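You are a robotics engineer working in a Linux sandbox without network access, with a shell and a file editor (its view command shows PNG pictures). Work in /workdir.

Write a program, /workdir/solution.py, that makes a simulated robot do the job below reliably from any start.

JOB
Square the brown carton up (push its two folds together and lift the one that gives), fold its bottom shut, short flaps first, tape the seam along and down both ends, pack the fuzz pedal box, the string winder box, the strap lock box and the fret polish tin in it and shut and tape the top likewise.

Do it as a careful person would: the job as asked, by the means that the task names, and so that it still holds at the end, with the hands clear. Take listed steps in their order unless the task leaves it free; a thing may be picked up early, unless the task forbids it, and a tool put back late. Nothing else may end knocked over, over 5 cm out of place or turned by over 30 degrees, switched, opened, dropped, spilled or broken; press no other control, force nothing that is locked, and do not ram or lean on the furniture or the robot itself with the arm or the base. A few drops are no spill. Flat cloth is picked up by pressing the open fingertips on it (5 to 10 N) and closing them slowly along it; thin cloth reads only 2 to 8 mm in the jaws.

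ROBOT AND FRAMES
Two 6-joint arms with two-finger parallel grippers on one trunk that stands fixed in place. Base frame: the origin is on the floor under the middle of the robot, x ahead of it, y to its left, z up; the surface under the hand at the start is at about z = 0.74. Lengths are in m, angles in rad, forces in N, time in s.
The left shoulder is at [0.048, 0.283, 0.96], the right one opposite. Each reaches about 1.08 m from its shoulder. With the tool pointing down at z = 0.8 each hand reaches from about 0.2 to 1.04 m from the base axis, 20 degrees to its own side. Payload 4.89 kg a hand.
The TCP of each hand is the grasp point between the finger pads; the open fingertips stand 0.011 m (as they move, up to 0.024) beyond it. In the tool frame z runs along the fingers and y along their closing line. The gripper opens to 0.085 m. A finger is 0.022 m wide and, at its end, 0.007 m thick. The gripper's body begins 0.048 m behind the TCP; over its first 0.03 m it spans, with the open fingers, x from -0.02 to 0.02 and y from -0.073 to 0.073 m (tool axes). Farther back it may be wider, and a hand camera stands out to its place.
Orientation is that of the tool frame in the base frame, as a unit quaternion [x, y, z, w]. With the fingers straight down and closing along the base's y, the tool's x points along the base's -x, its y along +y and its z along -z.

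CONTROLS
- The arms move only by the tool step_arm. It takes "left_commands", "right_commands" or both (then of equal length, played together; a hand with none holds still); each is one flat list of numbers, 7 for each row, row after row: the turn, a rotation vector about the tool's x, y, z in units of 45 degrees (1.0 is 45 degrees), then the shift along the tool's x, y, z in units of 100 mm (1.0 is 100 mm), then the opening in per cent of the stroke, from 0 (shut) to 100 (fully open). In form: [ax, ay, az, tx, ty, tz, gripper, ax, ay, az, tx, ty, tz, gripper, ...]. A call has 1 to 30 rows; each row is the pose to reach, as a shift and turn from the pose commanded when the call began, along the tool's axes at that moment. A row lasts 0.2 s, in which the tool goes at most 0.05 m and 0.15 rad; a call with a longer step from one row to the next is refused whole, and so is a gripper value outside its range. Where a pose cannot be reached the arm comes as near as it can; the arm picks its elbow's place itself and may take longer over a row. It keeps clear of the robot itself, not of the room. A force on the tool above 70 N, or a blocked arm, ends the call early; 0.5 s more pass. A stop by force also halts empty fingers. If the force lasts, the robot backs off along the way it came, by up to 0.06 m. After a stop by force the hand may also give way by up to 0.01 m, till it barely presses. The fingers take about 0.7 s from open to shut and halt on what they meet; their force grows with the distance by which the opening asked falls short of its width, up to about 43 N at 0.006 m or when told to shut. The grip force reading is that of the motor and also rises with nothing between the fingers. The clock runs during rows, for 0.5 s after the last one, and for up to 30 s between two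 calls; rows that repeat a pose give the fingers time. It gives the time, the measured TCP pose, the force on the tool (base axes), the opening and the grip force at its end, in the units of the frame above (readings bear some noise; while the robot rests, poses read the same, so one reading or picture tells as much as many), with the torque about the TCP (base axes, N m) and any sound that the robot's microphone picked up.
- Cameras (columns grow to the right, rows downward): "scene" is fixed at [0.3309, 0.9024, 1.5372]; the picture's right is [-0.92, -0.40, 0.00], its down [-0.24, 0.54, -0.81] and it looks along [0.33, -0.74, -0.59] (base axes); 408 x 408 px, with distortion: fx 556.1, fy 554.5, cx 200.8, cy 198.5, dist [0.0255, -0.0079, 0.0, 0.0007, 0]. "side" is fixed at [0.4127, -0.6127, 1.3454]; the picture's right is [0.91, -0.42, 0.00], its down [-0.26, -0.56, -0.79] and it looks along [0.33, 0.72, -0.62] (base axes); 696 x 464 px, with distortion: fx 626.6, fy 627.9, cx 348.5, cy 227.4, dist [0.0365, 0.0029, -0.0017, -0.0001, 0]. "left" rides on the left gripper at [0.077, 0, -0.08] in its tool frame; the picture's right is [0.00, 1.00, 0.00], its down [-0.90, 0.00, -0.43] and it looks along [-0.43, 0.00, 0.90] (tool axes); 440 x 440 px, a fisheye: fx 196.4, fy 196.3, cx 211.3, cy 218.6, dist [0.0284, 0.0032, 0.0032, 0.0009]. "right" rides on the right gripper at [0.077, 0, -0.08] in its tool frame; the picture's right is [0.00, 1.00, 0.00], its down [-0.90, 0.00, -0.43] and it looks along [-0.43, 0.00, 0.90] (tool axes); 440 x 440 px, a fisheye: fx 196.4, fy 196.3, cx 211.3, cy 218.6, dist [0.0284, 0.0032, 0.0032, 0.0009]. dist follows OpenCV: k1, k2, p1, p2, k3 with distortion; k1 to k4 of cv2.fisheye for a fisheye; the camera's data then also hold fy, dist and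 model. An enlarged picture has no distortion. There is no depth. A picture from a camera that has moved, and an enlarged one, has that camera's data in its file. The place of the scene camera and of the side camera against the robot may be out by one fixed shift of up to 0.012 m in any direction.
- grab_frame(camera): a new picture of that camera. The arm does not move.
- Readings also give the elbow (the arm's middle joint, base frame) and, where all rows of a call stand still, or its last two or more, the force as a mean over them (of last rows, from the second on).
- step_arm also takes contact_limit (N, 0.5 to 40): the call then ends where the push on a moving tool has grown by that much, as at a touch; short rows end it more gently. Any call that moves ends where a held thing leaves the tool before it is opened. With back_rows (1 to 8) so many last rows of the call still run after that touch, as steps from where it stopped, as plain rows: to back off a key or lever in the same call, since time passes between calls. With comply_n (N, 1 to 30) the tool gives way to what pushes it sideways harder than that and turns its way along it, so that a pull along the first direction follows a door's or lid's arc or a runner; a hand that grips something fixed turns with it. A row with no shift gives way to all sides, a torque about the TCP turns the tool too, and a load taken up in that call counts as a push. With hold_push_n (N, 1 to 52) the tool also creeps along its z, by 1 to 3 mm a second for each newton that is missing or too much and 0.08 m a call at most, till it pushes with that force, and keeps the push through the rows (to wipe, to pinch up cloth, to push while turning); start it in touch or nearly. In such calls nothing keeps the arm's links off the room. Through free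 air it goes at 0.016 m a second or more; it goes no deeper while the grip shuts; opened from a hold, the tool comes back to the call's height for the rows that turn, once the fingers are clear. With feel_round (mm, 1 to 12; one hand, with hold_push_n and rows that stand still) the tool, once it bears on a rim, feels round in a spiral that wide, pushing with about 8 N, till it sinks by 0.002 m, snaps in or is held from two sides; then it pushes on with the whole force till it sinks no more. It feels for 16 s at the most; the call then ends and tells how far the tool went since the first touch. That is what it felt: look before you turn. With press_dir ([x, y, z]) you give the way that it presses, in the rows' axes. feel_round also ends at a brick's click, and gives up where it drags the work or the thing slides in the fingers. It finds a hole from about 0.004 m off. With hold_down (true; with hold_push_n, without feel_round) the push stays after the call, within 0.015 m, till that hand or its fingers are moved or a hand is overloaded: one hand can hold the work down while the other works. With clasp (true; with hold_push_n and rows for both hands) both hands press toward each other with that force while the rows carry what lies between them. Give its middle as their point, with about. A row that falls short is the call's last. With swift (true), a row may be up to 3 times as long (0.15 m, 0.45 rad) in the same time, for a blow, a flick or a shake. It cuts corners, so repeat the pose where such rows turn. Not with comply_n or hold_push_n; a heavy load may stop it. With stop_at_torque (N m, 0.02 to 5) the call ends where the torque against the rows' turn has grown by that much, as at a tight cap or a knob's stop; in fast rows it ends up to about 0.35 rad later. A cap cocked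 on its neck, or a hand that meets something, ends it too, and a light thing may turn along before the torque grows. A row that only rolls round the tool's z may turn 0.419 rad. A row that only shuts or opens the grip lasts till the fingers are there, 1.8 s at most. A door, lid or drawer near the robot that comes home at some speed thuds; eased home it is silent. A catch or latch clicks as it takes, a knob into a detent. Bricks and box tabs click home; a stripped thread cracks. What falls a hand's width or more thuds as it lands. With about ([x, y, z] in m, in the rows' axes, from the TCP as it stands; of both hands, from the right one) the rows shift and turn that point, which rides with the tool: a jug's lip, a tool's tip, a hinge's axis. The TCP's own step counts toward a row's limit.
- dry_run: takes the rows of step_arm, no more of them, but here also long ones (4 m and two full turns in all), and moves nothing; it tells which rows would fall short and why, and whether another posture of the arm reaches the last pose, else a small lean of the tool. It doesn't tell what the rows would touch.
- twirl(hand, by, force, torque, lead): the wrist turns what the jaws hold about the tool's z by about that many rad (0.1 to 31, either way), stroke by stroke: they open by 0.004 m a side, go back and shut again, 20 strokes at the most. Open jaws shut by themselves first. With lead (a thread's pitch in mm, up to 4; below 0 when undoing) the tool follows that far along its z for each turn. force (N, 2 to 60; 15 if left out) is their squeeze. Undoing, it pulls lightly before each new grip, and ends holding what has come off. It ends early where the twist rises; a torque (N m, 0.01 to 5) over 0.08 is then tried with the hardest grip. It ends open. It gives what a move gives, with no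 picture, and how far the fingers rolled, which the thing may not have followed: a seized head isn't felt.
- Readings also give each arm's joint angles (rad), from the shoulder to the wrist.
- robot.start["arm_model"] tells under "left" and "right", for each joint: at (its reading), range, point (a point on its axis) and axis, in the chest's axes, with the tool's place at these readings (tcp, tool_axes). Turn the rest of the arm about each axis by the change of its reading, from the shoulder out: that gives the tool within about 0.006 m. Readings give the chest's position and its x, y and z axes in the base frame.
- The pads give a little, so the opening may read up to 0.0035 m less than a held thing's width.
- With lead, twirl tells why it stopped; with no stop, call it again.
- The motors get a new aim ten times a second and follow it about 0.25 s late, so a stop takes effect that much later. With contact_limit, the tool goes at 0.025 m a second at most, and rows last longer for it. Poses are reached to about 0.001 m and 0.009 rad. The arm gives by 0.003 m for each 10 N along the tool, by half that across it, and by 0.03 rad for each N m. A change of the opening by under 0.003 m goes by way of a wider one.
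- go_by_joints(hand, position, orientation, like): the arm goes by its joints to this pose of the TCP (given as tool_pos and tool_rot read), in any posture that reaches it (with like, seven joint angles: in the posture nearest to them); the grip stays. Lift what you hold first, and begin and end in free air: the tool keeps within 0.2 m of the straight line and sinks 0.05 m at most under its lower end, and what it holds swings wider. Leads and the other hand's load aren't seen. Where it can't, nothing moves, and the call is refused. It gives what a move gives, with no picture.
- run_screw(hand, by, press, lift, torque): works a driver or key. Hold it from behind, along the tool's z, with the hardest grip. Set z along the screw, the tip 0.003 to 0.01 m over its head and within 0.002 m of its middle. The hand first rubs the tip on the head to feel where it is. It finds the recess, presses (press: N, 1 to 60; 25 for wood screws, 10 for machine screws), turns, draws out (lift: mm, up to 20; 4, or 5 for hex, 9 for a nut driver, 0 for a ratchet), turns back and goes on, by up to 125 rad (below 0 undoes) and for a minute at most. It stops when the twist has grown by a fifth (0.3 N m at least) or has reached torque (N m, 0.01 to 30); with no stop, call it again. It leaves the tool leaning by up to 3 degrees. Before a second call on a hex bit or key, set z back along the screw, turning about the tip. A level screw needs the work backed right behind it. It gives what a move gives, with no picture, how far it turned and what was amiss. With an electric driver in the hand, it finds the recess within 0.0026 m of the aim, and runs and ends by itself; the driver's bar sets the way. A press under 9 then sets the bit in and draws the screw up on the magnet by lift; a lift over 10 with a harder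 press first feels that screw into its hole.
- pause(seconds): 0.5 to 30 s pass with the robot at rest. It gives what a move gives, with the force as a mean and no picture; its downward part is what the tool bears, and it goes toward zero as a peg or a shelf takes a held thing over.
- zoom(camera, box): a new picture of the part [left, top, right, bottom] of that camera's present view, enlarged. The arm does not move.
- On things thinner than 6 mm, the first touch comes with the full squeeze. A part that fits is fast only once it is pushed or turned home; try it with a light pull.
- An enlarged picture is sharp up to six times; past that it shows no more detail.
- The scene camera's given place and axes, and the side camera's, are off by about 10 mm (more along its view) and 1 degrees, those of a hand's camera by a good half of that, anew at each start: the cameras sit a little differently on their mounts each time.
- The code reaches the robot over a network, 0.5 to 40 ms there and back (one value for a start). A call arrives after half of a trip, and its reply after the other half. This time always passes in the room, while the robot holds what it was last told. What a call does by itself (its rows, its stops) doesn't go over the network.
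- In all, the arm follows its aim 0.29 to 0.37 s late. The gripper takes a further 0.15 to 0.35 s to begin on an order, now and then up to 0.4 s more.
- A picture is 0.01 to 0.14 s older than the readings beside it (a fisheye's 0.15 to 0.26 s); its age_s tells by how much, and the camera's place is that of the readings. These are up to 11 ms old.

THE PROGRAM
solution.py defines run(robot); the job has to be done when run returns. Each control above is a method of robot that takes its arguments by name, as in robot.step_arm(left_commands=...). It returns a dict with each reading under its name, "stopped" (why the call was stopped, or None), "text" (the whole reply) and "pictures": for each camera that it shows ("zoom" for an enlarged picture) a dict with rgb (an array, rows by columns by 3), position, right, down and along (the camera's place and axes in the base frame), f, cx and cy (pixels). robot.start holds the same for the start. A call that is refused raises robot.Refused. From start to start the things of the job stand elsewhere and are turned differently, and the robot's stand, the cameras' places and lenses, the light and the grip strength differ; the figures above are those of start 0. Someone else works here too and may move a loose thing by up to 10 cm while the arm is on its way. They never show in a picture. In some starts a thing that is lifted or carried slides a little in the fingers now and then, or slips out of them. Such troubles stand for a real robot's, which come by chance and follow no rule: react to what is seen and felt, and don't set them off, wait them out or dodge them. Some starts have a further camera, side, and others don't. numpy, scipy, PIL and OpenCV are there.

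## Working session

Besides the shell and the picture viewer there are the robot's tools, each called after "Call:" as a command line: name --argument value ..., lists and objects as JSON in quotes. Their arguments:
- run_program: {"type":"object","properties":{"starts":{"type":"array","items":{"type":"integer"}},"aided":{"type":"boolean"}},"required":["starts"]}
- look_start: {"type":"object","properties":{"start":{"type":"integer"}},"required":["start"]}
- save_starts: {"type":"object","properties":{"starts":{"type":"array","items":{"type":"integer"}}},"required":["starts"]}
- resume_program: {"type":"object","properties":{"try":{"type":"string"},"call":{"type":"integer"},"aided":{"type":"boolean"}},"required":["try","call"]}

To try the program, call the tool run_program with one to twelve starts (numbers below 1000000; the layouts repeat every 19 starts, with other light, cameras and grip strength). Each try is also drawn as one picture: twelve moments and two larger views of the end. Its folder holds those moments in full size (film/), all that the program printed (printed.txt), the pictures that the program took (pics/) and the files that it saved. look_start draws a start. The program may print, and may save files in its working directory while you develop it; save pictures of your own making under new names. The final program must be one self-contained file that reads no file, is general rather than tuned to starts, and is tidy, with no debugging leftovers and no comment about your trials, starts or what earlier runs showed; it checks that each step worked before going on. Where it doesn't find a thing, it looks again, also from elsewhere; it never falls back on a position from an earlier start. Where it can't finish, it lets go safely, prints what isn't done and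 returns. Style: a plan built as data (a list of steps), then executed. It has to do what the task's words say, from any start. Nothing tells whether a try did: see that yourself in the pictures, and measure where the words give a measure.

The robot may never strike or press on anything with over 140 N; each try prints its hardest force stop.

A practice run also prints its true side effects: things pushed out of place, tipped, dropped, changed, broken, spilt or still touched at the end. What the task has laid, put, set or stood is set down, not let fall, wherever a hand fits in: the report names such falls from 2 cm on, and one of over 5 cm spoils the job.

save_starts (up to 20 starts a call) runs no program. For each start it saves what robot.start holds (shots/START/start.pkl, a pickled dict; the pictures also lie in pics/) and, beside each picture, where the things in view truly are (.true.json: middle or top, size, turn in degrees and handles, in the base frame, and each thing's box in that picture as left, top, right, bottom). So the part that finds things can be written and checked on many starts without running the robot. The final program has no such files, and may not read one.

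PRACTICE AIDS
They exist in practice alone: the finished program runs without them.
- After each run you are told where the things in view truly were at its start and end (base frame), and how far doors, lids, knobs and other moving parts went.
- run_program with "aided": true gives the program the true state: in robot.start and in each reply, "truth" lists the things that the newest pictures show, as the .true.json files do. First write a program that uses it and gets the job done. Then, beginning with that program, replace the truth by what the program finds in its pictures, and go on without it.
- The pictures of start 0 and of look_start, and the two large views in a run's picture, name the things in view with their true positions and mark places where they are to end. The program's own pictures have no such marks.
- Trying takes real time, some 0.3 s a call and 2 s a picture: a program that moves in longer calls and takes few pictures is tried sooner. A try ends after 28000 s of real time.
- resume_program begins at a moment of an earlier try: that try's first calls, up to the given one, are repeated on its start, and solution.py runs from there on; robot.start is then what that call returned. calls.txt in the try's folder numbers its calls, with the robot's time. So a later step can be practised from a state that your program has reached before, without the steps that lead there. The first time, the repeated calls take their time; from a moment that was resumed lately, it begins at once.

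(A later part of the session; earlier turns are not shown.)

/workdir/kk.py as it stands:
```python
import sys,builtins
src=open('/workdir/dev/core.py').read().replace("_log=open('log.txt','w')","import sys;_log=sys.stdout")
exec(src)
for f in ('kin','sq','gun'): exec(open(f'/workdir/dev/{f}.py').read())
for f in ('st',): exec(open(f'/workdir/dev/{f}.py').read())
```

```bash
cd /workdir && ls && cat src/a_base.py && cat src/b_model.py && cat /tmp/c.py
```

```text
__pycache__
cam.py
dev
geo.py
kk.py
lay.py
layouts.json
lg
lib0.py
m1.py
mk
mont.py
ortho.py
ov.py
pics
runs
shots
show
solution.py
src
start0
tr.py
v
"""Square up a flat carton, shut and tape its bottom, pack it, shut and tape its top."""
import cv2
import numpy as np
from scipy.spatial.transform import Rotation

X, Y, Z = np.eye(3)
HANDS = ("left", "right")
SIDE = {"left": 1, "right": -1}
BENCH = 0.74


class Trouble(Exception):
    """A step did not come out as it should."""


# ---------------------------------------------------------------- poses (4 x 4, angles in degrees)

def sin(deg):
    return np.sin(np.radians(deg))


def cos(deg):
    return np.cos(np.radians(deg))


def unit(v):
    return np.asarray(v, float) / np.linalg.norm(v)


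def wrap(deg, period=360):
    return (deg + period / 2) % period - period / 2


def shift(*v):
    T = np.eye(4)
    T[:3, 3] = np.hstack(v)
    return T


def turn(axis, deg):
    T = np.eye(4)
    T[:3, :3] = cv2.Rodrigues(unit(axis) * np.radians(deg))[0]
    return T


def axes(x, y):
    T = np.eye(4)
    T[:3, :3] = np.column_stack([x, y, np.cross(x, y)])
    return T


def on_bench(x, y, yaw):
    return shift(x, y, BENCH) @ turn(Z, yaw)


def at(T, p):
    return np.asarray(p, float) @ T[:3, :3].T + T[:3, 3]


def inv(T):
    return np.linalg.inv(T)


def yaw_of(T):
    return np.degrees(np.arctan2(T[1, 0], T[0, 0]))


def rotvec(T):
    return Rotation.from_matrix(T[:3, :3]).as_rotvec()


def blend(A, B, s):
    T = shift(A[:3, 3] * (1 - s) + B[:3, 3] * s)
    T[:3, :3] = A[:3, :3] @ cv2.Rodrigues(rotvec(inv(A) @ B) * s)[0]
    return T


def apart(A, B):
    """Distance (m) and angle (rad) between two poses."""
    D = inv(A) @ B
    return np.linalg.norm(D[:3, 3]), np.linalg.norm(rotvec(D))


def upright(camera, lean=0, toward=None):
    """Fingers down, the camera at that azimuth; then the hand's top leans toward another."""
    toward = camera if toward is None else toward
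    return turn([-sin(toward), cos(toward), 0], lean) @ turn(Z, camera) @ axes(X, -Y)


def tip(grip):
    """How far the fingertips stand beyond the TCP at this opening (per cent)."""
    return np.interp(grip, [0, 20, 40, 60, 80, 100], [.024, .0237, .0225, .020, .0163, .011])


def place(point, attitude, local=(0, 0, 0)):
    """The pose with this attitude whose point `local` lies at `point`."""
    return shift(point) @ attitude @ shift(-np.asarray(local, float))


# ---------------------------------------------------------------- the arms' reach

JOINT_RANGE = np.array([[-2.967, 2.967], [-1.658, 1.955], [-1, 2.862],
                        [-1.152, 4.765], [0.15, 2.967], [-3.054, 3.054]])


def shoulder(hand):
    return np.array([0.06, 0.42 * SIDE[hand], 0.96])


def joints(hand, T):
    """The joint angles for a TCP pose, and the reach (m) that is left."""
    s, along = SIDE[hand], T[:3, 2]
    wrist = T[:3, 3] - 0.242 * along - shoulder(hand)
    heading = np.arctan2(wrist[1], wrist[0]) + s * np.arcsin(min(1, 0.134 / np.hypot(*wrist[:2])))
    ahead = np.array([np.cos(heading), np.sin(heading), 0])
    across = np.cross(Z, ahead)
    link = unit(np.cross(along, across))
    a, b = (wrist - 0.1 * link) @ ahead, (wrist - 0.1 * link)[2]
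    elbow = np.arccos(np.clip((a * a + b * b - .425 ** 2 - .392 ** 2) / (2 * .425 * .392), -1, 1))
    lift = np.arctan2(a, b) - np.arctan2(.392 * np.sin(elbow), .425 + .392 * np.cos(elbow))
    pitch = (lift + elbow + np.pi / 2 - np.arctan2(link @ ahead, link[2]) + 1.335) % (2 * np.pi) - 1.335
    bend = np.arccos(np.clip(-s * along @ across, -1, 1))
    roll = -s * np.arctan2(link @ T[:3, 1], -link @ T[:3, 0])
    return np.array([-s * heading, lift, elbow, pitch, bend, roll]), 0.8168 - np.hypot(a, b)


def slack(hand, T):
    """Reach (m) left at a pose; a joint's room counts 0.1 m to the radian. Below 0: out of reach."""
    q, reach = joints(hand, T)
    return min(reach, 0.1 * np.minimum(q - JOINT_RANGE[:, 0], JOINT_RANGE[:, 1] - q).min())


def swing(hand, A, B):
    """Poses from A to B that roll the wrist the way round that its range allows."""
    pivot = np.cross(A[:3, 2], B[:3, 2]) + [1e-9, 0, 0]
    tilt = np.degrees(np.arctan2(np.linalg.norm(pivot), A[:3, 2] @ B[:3, 2]))
    short = yaw_of(inv(turn(pivot, tilt) @ A) @ B)
    wanted = np.degrees(joints(hand, B)[0][5] - joints(hand, A)[0][5]) * -SIDE[hand]
    roll = min((short, short - 360, short + 360), key=lambda r: abs(r + wanted))
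    return [shift(blend(A, B, s)[:3, 3]) @ turn(pivot, tilt * s) @ shift(-A[:3, 3]) @ A @ turn(Z, roll * s)
            for s in np.linspace(0, 1, 7)[1:]]


# ---------------------------------------------------------------- moving

class Arms:
    """Moves both hands through poses in the base frame and keeps their latest readings."""

    def __init__(self, robot):
        self.robot = robot
        self.reply = robot.start
        self.heard = ""
        self.aim = {h: self.pose(h) for h in HANDS}
        self.grip = {h: min(100.0, self.gap(h) / 0.00085) for h in HANDS}

    def pose(self, hand):
        T = shift(self.reply[hand + "_tool_pos"])
        T[:3, :3] = Rotation.from_quat(self.reply[hand + "_tool_rot"]).as_matrix()
        return T

    def force(self, hand):
        return np.array(self.reply.get(hand + "_mean force", self.reply[hand + "_ft_force"]))

    def gap(self, hand):
        return self.reply[hand + "_finger_gap"]

    def play(self, rows, **options):
        """Send rows of (pose, opening) for each hand. False if they were cut short."""
        for first in range(0, len(next(iter(rows.values()))), 30):
            part = {h: r[first:first + 30] for h, r in rows.items()}
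            commands = {}
            for h in part:
                steps = [(inv(self.aim[h]) @ T, grip) for T, grip in part[h]]
                commands[h + "_commands"] = [float(v) for D, grip in steps
                                             for v in (*rotvec(D) / (np.pi / 4), *D[:3, 3] * 10, grip)]
            self.reply = self.robot.step_arm(**commands, **options)
            self.heard += " ".join(ln for ln in self.reply["text"].split("\n") if ln.startswith("heard"))
            cut = bool(self.reply["stopped"]) or "short" in self.reply["text"]
            for h in part:
                goal, self.grip[h] = part[h][-1]
                self.aim[h] = self.pose(h) if cut else goal
            if cut:
                return False
        return True

    def move(self, left=None, right=None, grips=None, speed=0.1, rate=0.5, rest=0, **options):
        """Go through a pose or a list of poses with either hand or both (m/s, rad/s)."""
        grips = grips or {}
        ways = {}
        for h, way in zip(HANDS, (left, right)):
            if way is not None or h in grips:
                way = [self.aim[h]] if way is None else [way] if isinstance(way, np.ndarray) else list(way)
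                ways[h] = [self.aim[h]] + way
        rows = {h: [] for h in ways}
        for k in range(1, max(map(len, ways.values()))):
            legs = {h: (w[min(k - 1, len(w) - 1)], w[min(k, len(w) - 1)]) for h, w in ways.items()}
            need = max(max(d / speed, a / rate) for d, a in (apart(*leg) for leg in legs.values()))
            n = max(1, int(np.ceil(need / 0.2 - 1e-6)))
            for h in ways:
                rows[h] += [(blend(*legs[h], (i + 1) / n), grips.get(h, self.grip[h])) for i in range(n)]
        return self.play({h: r + r[-1:] * rest for h, r in rows.items()}, **options)

    def must(self, *args, **options):
        if not self.move(*args, **options):
            raise Trouble("a move was cut short: %s" % (self.reply["stopped"] or "out of reach"))

    def travel(self, left=None, right=None, grips=None):
        """Go through free air, and take the poses reached there as the new aims."""
        ways = {}
        for h, goals in zip(HANDS, (left, right)):
            if goals is not None:
                stops = [self.aim[h]] + ([goals] if isinstance(goals, np.ndarray) else list(goals))
                ways[h] = [T for A, B in zip(stops, stops[1:]) for T in swing(h, A, B)]
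        self.must(**ways, grips=grips, speed=0.2, rate=0.7, rest=2)
        for h in ways:
            self.aim[h] = self.pose(h)

    def nudge(self, hand, *offset, **options):
        return self.move(**{hand: shift(*offset) @ self.aim[hand]}, **options)

    def touch(self, hand, goal, limit=3):
        """Creep toward a pose. True if something was met on the way."""
        return not self.move(**{hand: goal}, speed=0.012, contact_limit=limit) and bool(self.reply["stopped"])

    def press(self, hand, way, newtons, give=0.0004, most=0.012):
        """Advance along `way` till the hand pushes with that force. The force that it got."""
        way, gone = unit(way), 0.0
        self.move(**{hand: self.aim[hand]}, rest=2)
        for _ in range(5):
            missing = newtons + self.force(hand) @ way
            if abs(missing) < 0.2 * newtons or gone >= most:
                break
            step = min(missing * give, most - gone)
            gone += step
            self.nudge(hand, way * step, speed=0.02, rest=3)
        return -self.force(hand) @ way

    def fingers(self, hand, grip):
        self.move(grips={hand: grip}, rest=5)


# ---------------------------------------------------------------- the carton and the tape gun

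LENGTH, WIDTH, CARD = 0.200, 0.140, 0.0035      # inside, and the card's thickness
FLAP = 0.071
HINGE = {"near": 0.0465, "far": 0.0465, "left": 0.0505, "right": 0.0505}    # from the walls' middle
ON_FLAPS = HINGE["left"] + FLAP                 # height of the walls' middle, standing on open flaps
ON_BOTTOM = HINGE["left"] + CARD / 2            # and on the shut bottom
LYING = axes(Y, -Z)                             # the tube on its side, bottom end toward the robot


def wall(name, skew=0.0):
    """A wall's frame (x outward, z along the tube) in the carton's, whose x runs along the seam."""
    s = 1 if name in ("far", "left") else -1
    if name in ("near", "far"):
        middle, heading = s * LENGTH / 2 * X, 90 - 90 * s - skew
    else:
        middle, heading = s * WIDTH / 2 * np.array([sin(skew), cos(skew), 0]), 90 * s
    return shift(middle) @ turn(Z, heading) @ shift(CARD / 2, 0, 0)


def lying(front, opened):
    """The frame of the tube that lies on its front wall, opened by this angle."""
    return front @ shift(0, -WIDTH / 2 * cos(opened), CARD + WIDTH / 2 * sin(opened)) @ LYING


def panels(K, skew=0.0, upper=None, lower=None):
    """Walls and flaps as (name, pose, half sizes); the flaps are folded in by the angles given."""
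    out = []
    for name, hinge in HINGE.items():
        F = K @ wall(name, skew)
        half = (WIDTH if name in ("near", "far") else LENGTH) / 2
        out.append((name, F, np.array([CARD / 2, half, hinge])))
        for end, folds, label in ((1, upper, " upper"), (-1, lower, " lower")):
            leaf = shift(0, 0, end * hinge) @ turn(Y, -end * (folds or {}).get(name, 0))
            out.append((name + label, F @ leaf @ shift(0, 0, end * FLAP / 2),
                        np.array([CARD / 2, half - 0.003, FLAP / 2])))
    return out


ROLLER = np.array([0.235, -0.0335, 0.0])        # in the gun's frame: x along the handle, z up as it lies
ROLLER_RADIUS = 0.012
GUN_GRASP = shift(0.03, 0, 0.002) @ turn(Y, -45) @ axes(-X, Y)


def gun_upright(x, z, lead):
    """The gun with its roller at (x, 0, z), heading for -x, its handle leading by that angle."""
    return place([x, 0, z], turn(Y, -lead) @ axes(-Z, X), ROLLER)

import sys; sys.path.insert(0,'/workdir')
import kk
exec(open('src/a_base.py').read()); exec(open('src/b_model.py').read())
np.set_printoptions(precision=3,suppress=True)
print(np.allclose(GUN_GRASP,kk.gun_grasp(45)),np.allclose(gun_upright(.1,.2,20),kk.gun_at([.1,0,.2],-X,-20)),np.allclose(upright(180)[:3,:3],kk.DOWN))
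print(upright(90,30)[:3,2])
for n,T,h in panels(lying(on_bench(.763,-.03,0),2),88): print(n,T[:3,3])
for h in HANDS:
  A=shift(.6,.2*SIDE[h],1)@upright(60); B=shift(.6,.2*SIDE[h],1)@upright(-70,20,150)
  print([round(joints(h,T)[0][5],2) for T in [A]+swing(h,A,B)],np.allclose(swing(h,A,B)[-1],B))
```

```bash
cd /workdir && ls dev && cat dev/core.py && cat dev/sq.py dev/st.py dev/gun.py && cat mk lg
```

```text
core.py
e1.py
e2.py
e3.py
e4.py
e5.py
e6.py
e7.py
e8.py
e9.py
gun.py
kin.py
sq.py
st.py
import numpy as np, cv2, json
from scipy.spatial.transform import Rotation as Rot
np.set_printoptions(precision=4,suppress=True,linewidth=200)
import builtins
_log=open('log.txt','w')
def print(*a,**k): builtins.print(*a,file=_log,flush=True,**k)
HANDS=('left','right')
X,Y,Z=np.eye(3)
rad=np.radians
def fmt(v,n=3): return '('+','.join(f'{x:.{n}f}' for x in np.ravel(v))+')'
def unit(v):
    v=np.asarray(v,float); return v/np.linalg.norm(v)
def pose(p,R=None):
    T=np.eye(4); T[:3,3]=p
    if R is not None: T[:3,:3]=R
    return T
def frame(z,y):
    z=unit(z); y=np.asarray(y,float); y=unit(y-z*(y@z))
    return np.column_stack([np.cross(y,z),y,z])
def rot(axis,deg): return Rot.from_rotvec(unit(axis)*rad(deg)).as_matrix()
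def about(p,axis,deg):
    R=rot(axis,deg); p=np.asarray(p,float); return pose(p-R@p,R)
def shift(*v): return pose(np.array(v,float).ravel())
def at(T,p): return np.asarray(p,float)@T[:3,:3].T+T[:3,3]
def inv(T): return np.linalg.inv(T)
def blend(A,B,s):
    rv=Rot.from_matrix(A[:3,:3].T@B[:3,:3]).as_rotvec()
    return pose(A[:3,3]*(1-s)+B[:3,3]*s,A[:3,:3]@Rot.from_rotvec(rv*s).as_matrix())
def apart(A,B):
    return np.linalg.norm(A[:3,3]-B[:3,3]),Rot.from_matrix(A[:3,:3].T@B[:3,:3]).magnitude()
def tool(point,R,local=(0,0,0)):
    return pose(np.asarray(point,float)-R@np.asarray(local,float),R)
def tip(g):
    return float(np.interp(g,[0,20,40,60,80,100],[.024,.0237,.0225,.020,.0163,.011]))
DOWN=frame(-Z,Y)
class Bot:
    def __init__(s,robot,grips=None):
        s.r=robot; s.o=robot.start; s.n=0
        s.T={h:s.measured(h) for h in HANDS}
        s.g={h:min(100,round(s.o[h+'_finger_gap']/.085*100)) for h in HANDS}
        if grips: s.g.update(grips)
        s.verbose=True; s.cams={}
    def measured(s,h): return pose(s.o[h+'_tool_pos'],Rot.from_quat(s.o[h+'_tool_rot']).as_matrix())
    def force(s,h): return np.array(s.o.get(h+'_mean force',s.o[h+'_ft_force']))
    def torque(s,h): return np.array(s.o[h+'_ft_torque'])
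    def gap(s,h): return s.o[h+'_finger_gap']
    def play(s,rows,tag='',**kw):
        n=len(next(iter(rows.values())))
        for i in range(0,n,30):
            args={}
            for h,rs in rows.items():
                B=inv(s.T[h]); flat=[]
                for T,g in rs[i:i+30]:
                    D=B@T
                    flat+=list(Rot.from_matrix(D[:3,:3]).as_rotvec()/(np.pi/4))+list(D[:3,3]*10)+[g]
                args[h+'_commands']=[float(v) for v in flat]
            s.o=s.r.step_arm(**args,**kw); s.n+=1
            msg=''
            for h,rs in rows.items():
                s.T[h],s.g[h]=rs[i:i+30][-1]
                d,a=apart(s.T[h],s.measured(h))
                msg+=f" {h[0]}:{fmt(s.measured(h)[:3,3]*1000,0)} e{d*1000:.1f}/{np.degrees(a):.1f} F{fmt(s.force(h),1)} M{fmt(s.torque(h),2)} g{s.gap(h)*1000:.0f}"
            if s.verbose: print(f"[{s.n}] {tag}",msg)
            for ln in s.o['text'].split('\n'):
                if ln.split(':')[0].replace('left_','').replace('right_','') not in('time','tool_pos','tool_rot','ft_force','ft_torque','finger_gap','gripper_force','joint angles','elbow','chest position','chest axes','mean force','stops so far') and 'joints allow' not in ln and s.verbose: print('    >>',ln[:400])
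            if s.o['stopped'] or 'hold_push_n' in kw or 'short' in s.o['text']:
                for h in rows: s.T[h]=s.measured(h)
                if s.o['stopped'] or 'short' in s.o['text']: return False
        return True
    def move(s,tag='',left=None,right=None,gl=None,gr=None,v=0.04,w=0.13,dwell=0,**kw):
        goals={}
        for h,t,g in(('left',left,gl),('right',right,gr)):
            if t is None and g is None: continue
            if t is None: t=[s.T[h]]
            if isinstance(t,np.ndarray): t=[t]
            goals[h]=([s.T[h]]+list(t),s.g[h] if g is None else g)
        m=max(len(t) for t,_ in goals.values())
        rows={h:[] for h in goals}
        for k in range(1,m):
            seg={h:(t[min(k-1,len(t)-1)],t[min(k,len(t)-1)]) for h,(t,_) in goals.items()}
            n=max(1,max(int(np.ceil(max(apart(*q)[0]/v,apart(*q)[1]/w)-1e-6)) for q in seg.values()))
            for h in goals: rows[h]+=[(blend(*seg[h],(i+1)/n),goals[h][1]) for i in range(n)]
        for h in rows: rows[h]+=[rows[h][-1]]*dwell
        return s.play(rows,tag,**kw)
    def pic(s,cam):
        s.n+=1; o=s.r.grab_frame(camera=cam); s.truth=o.get('truth'); return o['pictures'][cam]
    def zoomat(s,cam,P,half):
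        c=s.cams.get(cam) or (s.r.start['pictures'].get(cam) if cam in('scene','side') else None)
        if c is None: c=s.pic(cam)
        if cam in('scene','side'): s.cams[cam]=c
        u,v=proj(c,P); H,W=c['rgb'].shape[:2]
        u=min(max(u,half),W-half); v=min(max(v,half),H-half); s.n+=1
        o=s.r.zoom(camera=cam,box=[int(u-half),int(v-half),int(u+half),int(v+half)]); s.truth=o.get('truth')
        return o['pictures']['zoom']
    def tell(s,cam=None,keys=('carton','gun'),skip=('leaflet','inside')):
        if cam: s.pic(cam); tr=s.truth
        else: tr=s.o.get('truth')
        out=[]
        for t in sorted(tr or [],key=lambda t:t['name']):
            if any(k in t['name'] for k in keys) and not any(k in t['name'] for k in skip):
                n=t['name'].replace('brown carton','C')
                if 'now' in t: out.append(''.join(w[:2] for w in n.split()[1:-1])+('W' if 'wall' in n else '')+f"={t['now']:.0f}")
                else: out.append(f"{n}@{t.get('centre',t.get('top'))},y{t.get('yaw')},t{t.get('tilt')}")
        print('   TRUTH',' '.join(out))
def proj(c,P):
    d=np.asarray(P,float)-c['position']; x,y,z=d@c['right'],d@c['down'],d@c['along']
    if c.get('model')=='fisheye':
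        r=np.hypot(x,y)+1e-12; t=np.arctan2(r,z); k=c['dist']
        td=t*(1+k[0]*t**2+k[1]*t**4+k[2]*t**6+k[3]*t**8)
        return np.stack([c['cx']+c['f']*td*x/r,c['cy']+c['fy']*td*y/r],-1)
    z=np.maximum(z,1e-6)
    return np.stack([c['cx']+c['f']*x/z,c['cy']+c.get('fy',c['f'])*y/z],-1)
CAM=pose([.077,0,-.08],np.column_stack([[0,1,0],[-.903,0,-.429],[-.429,0,.903]]))
def view(eye,target,side):
    """TCP pose that puts the hand camera at eye, looking at target, with the tool's y near side"""
    z=unit(np.subtract(target,eye)); x=unit(np.array(side,float)-z*(z@np.array(side,float)))
    U,_,V=np.linalg.svd(CAM[:3,:3]); return pose(eye,np.column_stack([x,np.cross(z,x),z]))@inv(pose(CAM[:3,3],U@V))
def left_stop(C,y,lean,z=-0.001):
    return C@tool([0,y,z+0.014*np.sin(rad(lean))],frame([0,-np.sin(rad(lean)),-np.cos(rad(lean))],Y),[0,-0.007,tip(0)])
def right_push(C,y,z,lean):
    return C@tool([0,y,z],frame([0,-np.sin(rad(lean)),-np.cos(rad(lean))],Y),[0,0.007,tip(0)-0.010])
def open_tube(b,C,C1):
    b.move('over',left=left_stop(C,0.112,9,0.1),right=right_push(C,-0.252,0.12,10),gl=0,gr=0)
    b.move('down',left=left_stop(C,0.112,9),right=right_push(C,-0.252,0.012,10),v=0.02)
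    b.move('in',left=left_stop(C,0.094,9),right=right_push(C,-0.236,0.012,10),v=0.003)
    b.move('push',left=left_stop(C,0.086,9),right=right_push(C,-0.228,0.032,10),v=0.003);b.tell(keys=('right wall',))
    def st(a,pre,s):
        K=blend(C,C1,s)
        return left_stop(K,0.1-pre,max(9,a-45)),right_push(K,-0.101-0.14*np.cos(rad(a))+pre,0.003+0.14*np.sin(rad(a))+0.0045+0.002,10+a*0.2)
    P=[st(*k) for k in[(18,.007,0),(30,.003,0),(40,.002,.1),(50,.001,.4),(60,.001,.7),(70,.001,1),(80,.001,1)]]
    b.move('lift',left=[p[0] for p in P],right=[p[1] for p in P],v=0.008);b.tell('right')
    P=[st(*k) for k in[(70,0,1),(60,-.001,1),(50,-.002,1),(40,-.003,1),(35,-.006,1),(35,-.02,1)]]
    b.move('ease',left=[p[0] for p in P],right=[p[1] for p in P],v=0.01);b.tell()
def wall_pinch(C,theta,s=0.095,depth=0.025,tilt=5):
    """hand on the right bottom flap; C lies on its front wall"""
    u=np.array([0,-np.cos(rad(theta)),np.sin(rad(theta))]); n=np.array([0,-np.sin(rad(theta)),-np.cos(rad(theta))])
    p=np.array([-0.12+depth,-0.1,0.003])+u*s+n*0.0015
    return C@pose(p,frame(X*np.cos(rad(tilt))-u*np.sin(rad(tilt)),-n))
def truth_carton(b):
    tr={t['name']:t for t in b.o['truth']}
    c=tr['brown carton inside']
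    return pose([c['top'][0],c['top'][1],0.74],rot(Z,c['yaw']+90))@shift(0.045,0,0)
def truth_theta(b):
    for t in b.o['truth']:
        if 'wall' in t['name']: return 180-t['now'] if 'back' in t['name'] else t['now']
LIE=pose([0,0.07,0.1205],np.column_stack([-Z,X,-Y]))
def short_finger(S,zr,side,a,r=0.052,lean=0):
    """closed finger on the short flap at x=side*0.0985, flap folded in by a"""
    a=rad(a); u=np.array([-side*np.sin(a),0,np.cos(a)]); n=np.array([side*np.cos(a),0,np.sin(a)])
    p=np.array([side*0.0985,0,zr])+u*r+n*0.0015
    k=np.clip(np.cos(a)/0.3,-1,1)
    return S@tool(p+X*side*0.011*k,rot(X,lean)@DOWN,[0,0,tip(0)])
def long_hold(S,zr,out,x=0.0,r=0.062,pitch=0):
    u=np.array([0,np.sin(rad(out)),np.cos(rad(out))])
    return S@pose(np.array([x,0.0685,zr])+u*r,rot(X,-out)@rot(Y,-pitch)@DOWN)
def carry(Ks,G,centre,n=8):
    c=shift(centre)
    return [blend(A@c,B@c,s)@inv(c)@G for A,B in zip(Ks,Ks[1:]) for s in np.linspace(0,1,n+1)[1:]]
def tip_up(C,S,n=16):
    """carton poses from lying to standing, its far lower edge on the bench"""
    E=shift(0.1205,0,0); A=C@E; B=S@LIE@E
    y0=np.degrees(np.arctan2(C[1,0],C[0,0])); y1=np.degrees(np.arctan2(S[1,0],S[0,0]))-90
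    out=[]
    for s in np.linspace(0,1,n+1):
        k=np.clip((s-0.15)/0.85,0,1); R=rot(Z,y0+(y1-y0)*k)@rot(Y,90*min(1,s/0.9))
        K=pose([0,0,0],R)@inv(E); c=at(K,[0,0,.07])
        want=at(C,[0,0,.07])*(1-s)+at(S@LIE,[0,0,.07])*s
        out.append(shift(want[0]-c[0],want[1]-c[1],0.74+0.001+0.006*np.clip((s-.65)/.15,0,1))@K)
    return out
def flap_finger(S,zr,out,a,yaw=0,along=0.0,press=0.003):
    """closed finger riding the edge of the flap on side out (unit x or y), folded in by a"""
    out=np.array(out,float); w=0.1015 if abs(out[0])>.5 else 0.072
    R=rot(Z,yaw)@DOWN; half=0.011 if abs(R[:,0]@out)>.7 else 0.007
    r=0.072-press*np.clip((60-a)/30,0,1); a_=rad(a)
    inward=np.interp(a,[0,50,90,135],[0,0,-0.008,-0.004])+r*np.sin(a_)
    z=r*np.cos(a_)+0.0015*np.sin(a_) if a<=90 else -(inward-half)*np.tan(a_-np.pi/2)+0.0015
    p=out*(w-inward)+Z*(zr+z)+np.cross(Z,out)*along
    return S@tool(p,R,[0,0,tip(0)])
def truth_stand(b,zr=0.171):
    tr={t['name']:t for t in b.truth}; c=tr['brown carton inside']
    return pose([c['top'][0],c['top'][1],.74],rot(Z,(c['yaw']+90)%180-90))
def truth_walls(b):
    tr={t['name'].replace('brown carton ',''):t for t in b.truth}
    f=tr['brown carton']; yaw=(f['yaw']+90)%180-90; R=rot(Z,yaw)
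    c=np.array(f['centre']); 
    if 'back wall' in tr: c=(c+tr['back wall']['centre'])/2
    else: c=c-R[:,1]*0.072
    return pose([c[0],c[1],.74],R)
ACROSS=rot(Z,-90)@DOWN
def spread(S,zr,dz,y=-0.035,g=100):
    """open right hand on both short flaps"""
    return S@tool([0,y,zr+dz],rot(Z,90)@DOWN,[0,0,tip(g)])
def long_finger(S,zr,side,a,x=0.0,lean=25,r=0.058):
    """closed finger behind the long flap at y=side*0.072, camera outward"""
    a_=rad(a); u=np.array([0,-side*np.sin(a_),np.cos(a_)]); n=np.array([0,side*np.cos(a_),np.sin(a_)])
    p=np.array([x,side*.072,zr])+u*r+n*0.002
    R=rot(X,-side*lean)@rot(Z,-90*side)@DOWN
    k=np.clip((90-lean-a)/10,-1,1)
    return S@tool(p,R,[-0.011*k,0,tip(0)])
def ride(S,zr,side,a,x=0.0,lean=20):
    """closed fingertip on the edge of the long flap at y=side*0.072"""
    a_=rad(a); u=np.array([0,-side*np.sin(a_),np.cos(a_)]); n=np.array([0,side*np.cos(a_),np.sin(a_)])
    R=rot(X,-side*lean)@rot(Z,-90*side)@DOWN
    h=np.array([x,side*.072,zr])+n*0.002*np.sin(a_)
    if a<=90-lean: return S@tool(h+u*.072,R,[0,0,tip(0)])
    return S@tool(h+u*np.interp(a,[90-lean,90],[.061,.054]),R,[0.011,0,tip(0)])
def straddle(S,zr,x,dz=0.0,back=0,g=35,y=0.0):
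    R=rot(Y,-back)@DOWN
    return S@tool([x,y,zr+0.002+dz],R,[0.011 if back else 0,0,tip(g)])
ROLLER=np.array([0.235,-0.0335,0.0])
def gun_grasp(tilt,x=0.03,z=0.002):
    return pose([x,0,z],frame([np.sin(rad(tilt)),0,-np.cos(rad(tilt))],Y))
def gun_at(centre,travel,lean):
    """lean>0: handle trails"""
    t=unit(travel); zg=np.cross(-Z,-t)
    xg=-Z*np.cos(rad(lean))+t*np.sin(rad(lean))
    return tool(centre,np.column_stack([xg,np.cross(zg,xg),zg]),ROLLER)
#!/bin/bash
cd /workdir; cat dev/core.py "$@" > solution.py; python3 -m py_compile solution.py
#!/bin/bash
# lg [npics] [cols] [height]: log of the last run and a montage of its last pictures (G=glob)
cd /workdir; d=$(ls -d runs/* | tail -1); echo $d $(tail -1 $d/calls.txt); cut -c1-${W:-200} $d/log.txt | sed 's/red tape gun.*//' | grep -vE "${V:-^$}"
[ -n "$1" ] && python3 mont.py v/a.png ${2:-4} ${3:-320} $(ls $d/pics/*.png | grep -E "${G:-.}" | tail -$1); true
```

```bash
cd /workdir && cat geo.py && cat kk.py && cat layouts.json | head -c 3000 && nproc && free -g && cat mont.py
```

```text
from kk import *
def boxpts(lo,hi,st=0.006):
    ax=[np.linspace(a,b,max(2,int(np.ceil((b-a)/st))+1)) for a,b in zip(lo,hi)]
    P=np.stack(np.meshgrid(*ax,indexing='ij'),-1).reshape(-1,3)
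    return P[((np.abs(P-lo)<1e-9)|(np.abs(P-hi)<1e-9)).any(1)]
def segpts(a,b,hx,r,st=0.006):
    out=[]
    for s in np.linspace(0,1,max(2,int(np.hypot(a[0]-b[0],a[1]-b[1])/st)+1)):
        y,z=a[0]*(1-s)+b[0]*s,a[1]*(1-s)+b[1]*s
        for x in np.linspace(-hx,hx,5):
            for t in np.arange(6)*np.pi/3: out.append([x,y+r*np.cos(t),z+r*np.sin(t)])
    return np.array(out)
def cyl(a,b,r,st=0.012):
    a=np.array(a,float);b=np.array(b,float);u=unit(b-a);v=unit(np.cross(u,[.3,.5,.81]));w=np.cross(u,v)
    t=np.linspace(0,2*np.pi,max(8,int(2*np.pi*r/st)),endpoint=False)
    ring=np.outer(np.cos(t),v)+np.outer(np.sin(t),w)
    return np.vstack([a+(b-a)*s+ring*r for s in np.linspace(0,1,int(np.linalg.norm(b-a)/st)+2)]+[e+ring*r*k for e in(a,b) for k in(.3,.65)])
from functools import lru_cache
@lru_cache(None)
def hand(g):
    h=g*0.000425; t=tip(g); parts={}
    pad=np.vstack([boxpts(np.array([-.011,h,t-.0375]),np.array([.011,h+.007,t]),.004),boxpts(np.array([-.011,h+.007,t-.0375]),np.array([.011,h+.0115,t-.007]),.005)])
    k=(h+.021+.003*g/100,t-.05); o=(np.interp(g,[0,50,100],[.054,.06,.061]),np.interp(g,[0,50,100],[-.061,-.072,-.084]))
    f2=segpts((h+.008,t-.042),k,.0135,.006); f3=segpts(k,o,.0135,.006); f5=segpts(o,(.035,-.085),.0135,.006)
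    f4=segpts((h+.008,t-.055),(.013,-.083),.018,.006)
    m=lambda P:np.vstack([P,P*[1,-1,1]])
    parts['pad']=m(pad); parts['link']=m(np.vstack([f2,f3,f4,f5,segpts((.015,-.056),(.034,-.085),.018,.008)]))
    parts['body']=cyl([0,0,-.101],[0,0,-.19],.037,.009)
    parts['plug']=boxpts(np.array([-.053,-.017,-.117]),np.array([-.031,.017,-.082]),.008)
    c=boxpts(np.array([-.0125,-.0125,-.0125]),np.array([.0125,.0125,.0125]),.008)@rot(Y,-25.4).T+[.079,0,-.097]
    parts['cam']=np.vstack([c,cyl([.036,0,-.119],[.07,0,-.103],.004,.006)])
    return parts
def body(h,T,g,arm=True):
    parts={k:at(T,v) for k,v in hand(int(round(g))).items()}
    if arm:
        q,_,p=ik(h,T); zt=T[:3,2]; n=unit(p['w1']-p['w2']); e=unit(p['w3']-p['w2'])
        parts['w3']=cyl(p['w3']-zt*.058,p['w3']+zt*.06,.04,.02)
        parts['w2']=cyl(p['w2']-e*.058,p['w2']+e*.06,.04,.02)
        parts['w1']=cyl(p['w1']+n*.058,p['w2'],.04,.02)
        parts['fore']=cyl(p['elbow'],p['w1'],.045,.03)
    return parts
def box(T,lo,hi):
    lo=np.array(lo,float);hi=np.array(hi,float); return (T@shift((lo+hi)/2),np.abs(hi-lo)/2)
def sdf(B,P):
    d=np.abs(at(inv(B[0]),P))-B[1]
    return np.linalg.norm(np.maximum(d,0),axis=1)+np.minimum(d.max(1),0)
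def tube(C,th,bot=(0,0,0,0),top=(0,0,0,0)):
    """lying frame: x along the tube, front wall on z=0; flaps front,right,back,left"""
    u=np.array([0,-np.cos(rad(th)),np.sin(rad(th))])*.137
    A=np.array([0,.0985,.0015]);B=np.array([0,-.0985,.0015]); out={}
    for n,a,b,fb,ft in zip(('front','right','back','left'),(A,B,B+u,A+u),(B,B+u,A+u,A),bot,top):
        y=unit(a-b); F=C@pose((a+b)/2,np.column_stack([X,y,np.cross(X,y)])); L=np.linalg.norm(a-b)/2
        out[n]=box(F,[-.0505,-L,-.0015],[.0505,L,.0015])
        out[n+'B']=box(F@about([-.0505,0,0],Y,fb),[-.1205,-L+.003,-.0015],[-.0505,L-.003,.0015])
        out[n+'T']=box(F@about([.0505,0,0],Y,-ft),[.1205,-L+.003,-.0015],[.0505,L-.003,.0015])
    return out
def room(dx=0,dy=0):
    R=shift(dx,dy,0)
    return dict(bench=box(R,[.6,-1.2,.70],[1.15,.295,.74]),green=box(R,[.24,.295,.7],[1.15,1,.76]),
      card=box(R@about([.905,0,.74],Y,30),[.905,-.31,.74],[.93,.12,1.06]))
def clear(parts,obs,lim=0.02,skip=()):
    r=[]
    for k,P in parts.items():
        for n,B in obs.items():
            if (k,n) in skip: continue
            d=sdf(B,P).min()
            if d<lim: r.append((d,k,n))
    return sorted(r)
def show(r,n=4): return ' '.join(f'{k}/{o}:{d*1000:.0f}' for d,k,o in r[:n])
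def between(A,B,lim=.05):
    from scipy.spatial import cKDTree
    r=[]
    for k,P in A.items():
        t=cKDTree(P)
        for n,Q in B.items():
            d=t.query(Q)[0].min()
            if d<lim: r.append((d,k,n))
    return sorted(r)
def path(Ts,n=6):
    return [blend(a,b,s) for a,b in zip(Ts,Ts[1:]) for s in np.linspace(0,1,n,endpoint=False)]+[Ts[-1]]
def stand(S,zr,near=0,far=0,left=0,right=0,low=None):
    """standing carton, zr = height of the long flaps' hinges"""
    out={}
    for n,d,w,L,a,dz in(('near',-X,.102,.072,near,-.004),('far',X,.102,.072,far,-.004),('lft',Y,.072,.102,left,0),('rgt',-Y,.072,.102,right,0)):
        F=S@pose(d*w+Z*(zr+dz),np.column_stack([d,np.cross(Z,d),Z]))
        out[n+'W']=box(F,[-.002,-L,-(zr+dz)],[.002,L,0])
        out[n]=box(F@about([0,0,0],Y,-a),[-.002,-L+.004,0],[.002,L-.004,.072])
    return out
@lru_cache(None)
def gunpts():
    return dict(handle=boxpts(np.array([-.06,-.011,-.016]),np.array([.075,.011,.016]),.008),roll=cyl([.134,.0245,-.025],[.134,.0245,.029],.055,.008),
      roller=cyl([.235,-.0335,-.027],[.235,-.0335,.027],.012,.006),plate=np.array([[x,y,-.029] for x in np.linspace(.075,.23,14) for y in np.linspace(np.interp(x,[.075,.23],[-.02,-.04]),np.interp(x,[.075,.15,.23],[.04,.045,-.028]),5)]))
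def gunbody(G): return {k:at(G,v) for k,v in gunpts().items()}
OFF=[(0,0),(.1,-.05),(0,-.15),(0,-.05),(-.05,-.05),(.05,-.1),(-.05,0),(0,-.1),(-.05,-.15),(0,-.2),(.1,-.1),(.05,-.2),(.05,0)]
def worst(h,f,offs=OFF):
    """f(room shift)->list of poses; the worst reach, joint margin (joint), sin q5"""
    M=np.array([margin(h,T) for o in offs for T in f(shift(*o,0))]); i=M[:,1].argmin()
    return f'{M[:,0].min():+.3f} j{int(M[i,2])}:{M[i,1]:+.2f} s{M[:,3].min():.2f}'
import sys,builtins
src=open('/workdir/dev/core.py').read().replace("_log=open('log.txt','w')","import sys;_log=sys.stdout")
exec(src)
for f in ('kin','sq','gun'): exec(open(f'/workdir/dev/{f}.py').read())
for f in ('st',): exec(open(f'/workdir/dev/{f}.py').read())
[{"off": [0, 0], "C": [0.763, -0.03, 0.0], "G": [0.717, -0.398, 5.0], "fuzz pedal box": [0.68, 0.146, -159.0], "string winder box": [0.904, 0.191, -164.0], "strap lock box": [0.656, 0.241, -92.0], "fret polish tin": [0.8, 0.198, -60.0]}, {"off": [0.1, -0.05], "C": [0.863, -0.08, 0.0], "fuzz pedal box": [0.797, 0.112, -80.0], "string winder box": [0.946, 0.247, -16.0], "strap lock box": [0.838, 0.244, -99.0], "fret polish tin": [0.924, 0.17, -105.0]}, {"off": [0, -0.15], "C": [0.7568287614141285, -0.15807799157635538, 5.0], "fuzz pedal box": [0.881, 0.141, 153.0], "string winder box": [0.838, 0.02, -78.0], "strap lock box": [0.697, 0.025, -117.0], "fret polish tin": [0.957, 0.039, 63.0]}, {"off": [0, -0.05], "C": [0.763, -0.08, 0.0], "fuzz pedal box": [0.7, 0.09, 0.0], "string winder box": [0.815, 0.076, -90.0], "strap lock box": [0.892, 0.174, 130.0], "fret polish tin": [0.63, 0.202, -30.0]}, {"off": [-0.05, -0.05], "C": [0.6796633076824199, -0.08411351469801495, 14.0], "fuzz pedal box": [0.652, 0.091, 162.0], "string winder box": [0.819, 0.131, -101.0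], "strap lock box": [0.59, 0.22, -123.0], "fret polish tin": [0.705, 0.182, 10.0]}, {"off": [0, -0.05], "C": [0.763, -0.08, 0.0], "fuzz pedal box": [0.7, 0.09, 0.0], "string winder box": [0.897, 0.135, -77.0], "strap lock box": [0.703, 0.228, 76.0], "fret polish tin": [0.808, 0.146, -55.0]}, {"off": [0.05, -0.1], "C": [0.8130000000000001, -0.13, 0.0], "fuzz pedal box": [0.75, 0.04, 0.0], "string winder box": [0.921, 0.155, 74.0], "strap lock box": [0.736, 0.175, -157.0], "fret polish tin": [0.84, 0.125, -90.0]}, {"off": [-0.05, 0], "C": [0.6984666621830081, -0.03464685702961343, -15.0], "fuzz pedal box": [0.632, 0.159, -98.0], "string winder box": [0.868, 0.226, -4.0], "strap lock box": [0.717, 0.165, 72.0], "fret polish tin": [0.759, 0.255, -179.0]}, {"off": [0, -0.15], "C": [0.7634459753267812, -0.2090395509268104, -9.0], "fuzz pedal box": [0.66, -0.024, -156.0], "string winder box": [0.801, 0.067, -163.0], "strap lock box": [0.703, 0.12, -81.0], "fret polish tin": [0.914, 0.081, 33.0]}, {"off": [0, -0.1], "C": [0.763, -0.13, 0.0], "fuzz pedal box": [0.708, 0.059, 159.0], "string winder box": [0.858, 0.059, 167.0], "strap lock box": [0.644, 0.187, 117.0], "fret polish tin": [0.834, 0.167, 97.0]}, {"off": [-0.05, -0.15], "C": [0.7130000000000001, -0.18, 0.0], "fuzz pedal box": [0.65, -0.01, 0.0], "string winder box": [0.79, -0.01, 0.0], "strap lock box": [0.639, 0.146, -157.0], "fret polish tin": [0.819, 0.099, 24.0]}, {"off": [0, -0.1], "C": [0.763, -0.13, 0.0], "fuzz pedal box": [0.7, 0.04, 0.0], "string winder box": [0.89, 0.11, 7.0], "strap lock box": [0.647, 0.175, 95.0], "fret polish tin": [0.768, 0.154, 144.0]}, {"off": [0, -0.2], "C": [0.7179725872158593, -0.23042952264838748, 2.0], "fuzz pedal box": [0.789, -0.062, -15.0], "string winder box": [0.827, 0.069, 63.0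], "strap lock box": [0.674, 0.029, -132.0], "fret polish tin": [0.947, 0.005, 91.0]}, {"off": [0.1, -0.1], "C": [0.8094459753262
               total        used        free      shared  buff/cache   available
Mem:               3           0           3           0           0           3
Swap:              0           0           0
import sys,cv2,numpy as np
out=sys.argv[1]; cols=int(sys.argv[2]); h=int(sys.argv[3]); fs=sys.argv[4:]
ims=[]
for f in fs:
    im=cv2.imread(f)
    if im is None: continue
    s=h/im.shape[0]; im=cv2.resize(im,None,fx=s,fy=s,interpolation=cv2.INTER_AREA if s<1 else cv2.INTER_CUBIC)
    cv2.putText(im,'/'.join(f.split('/')[-3:]).replace('/pics','')[-40:],(3,14),0,0.45,(0,255,255),1)
    ims.append(im)
w=max(i.shape[1] for i in ims); h=max(i.shape[0] for i in ims)
rows=(len(ims)+cols-1)//cols
M=np.zeros((rows*h,cols*w,3),np.uint8)
for k,i in enumerate(ims): M[k//cols*h:k//cols*h+i.shape[0],k%cols*w:k%cols*w+i.shape[1]]=i
cv2.imwrite(out,M)
```

View /workdir/start0/pics/000_side.png

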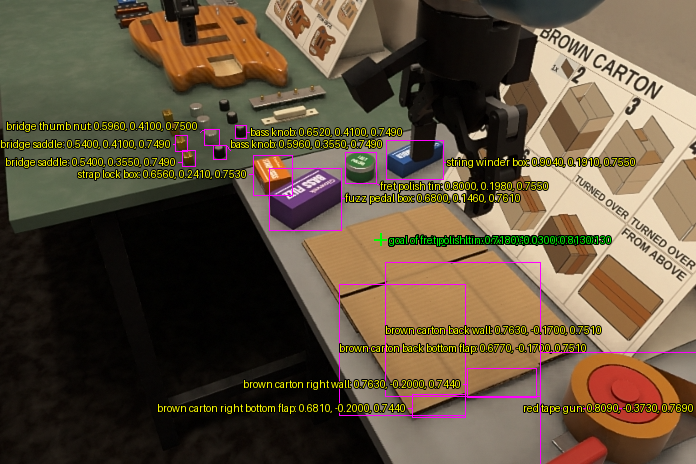

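```bash
cd /workdir && cat shots/0/*scene*.true.json 2>/dev/null | head -c 5000; ls shots/0 shots/0/pics; cat dev/e9.py; cat dev/e8.py
```

```text
shots/0:
pics
start.pkl

shots/0/pics:
000_left.json
000_left.png
000_left.true.json
000_right.json
000_right.png
000_right.true.json
000_scene.json
000_scene.png
000_scene.true.json
000_side.json
000_side.png
000_side.true.json
def run(robot):
    b=Bot(robot,dict(left=0,right=0))
    S=pose([.733,-.099,.74],rot(Z,16)); H=gun_grasp(45); top=.174
    K=lambda x,z,lean: S@gun_at([x,0,z],-X,lean)@H
    def look(x,z=top): b.zoomat('side',at(S,[x,0,z]),70)
    b.move('hold',left=shift(-.002,0,-.006)@b.T['left'],dwell=2)
    b.move('go',right=[K(x,z,l) for x,z,l in((-.1,top+.009,-30),(-.111,top+.004,-45),(-.113,top-.008,-55))],v=.005,dwell=2)
    for z in (.02,.035,.05,.065,.08):
        b.move('down',right=K(-.110,top-z,-55),v=.005,dwell=2)
    b.tell()
    for l in (48,44,41,38,34):
        a=rad(l); out=max(0,.0256*np.cos(a)-.0118*np.sin(a)-.012)
        b.move(f'tilt {l}',right=K(-.110-out,top-.08,-l),w=.04,dwell=2)
        if 'snap' in b.o['text']: break
    b.move('away',right=[K(-.15,top-.08,-45),K(-.19,top+.05,-30)],v=.02,dwell=2); look(-.1,top-.03);b.tell()
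def run(robot):
    b=Bot(robot)
    Rl=frame([0,-1,0],[1,0,0])@rot(Y,25.4)
    b.move('pose',left=pose([.55,.28,1.2],Rl),right=pose([.55,-.3,1.05],DOWN),dwell=3)
    for g,yaw in((100,0),(100,90),(0,90)):
        b.move('turn',right=pose([.55,-.3,1.05],rot(Z,yaw)@DOWN),gr=g,dwell=5)
        b.zoomat('left',[.55,-.3,1.17],55); print(b.measured('right').tolist())
```

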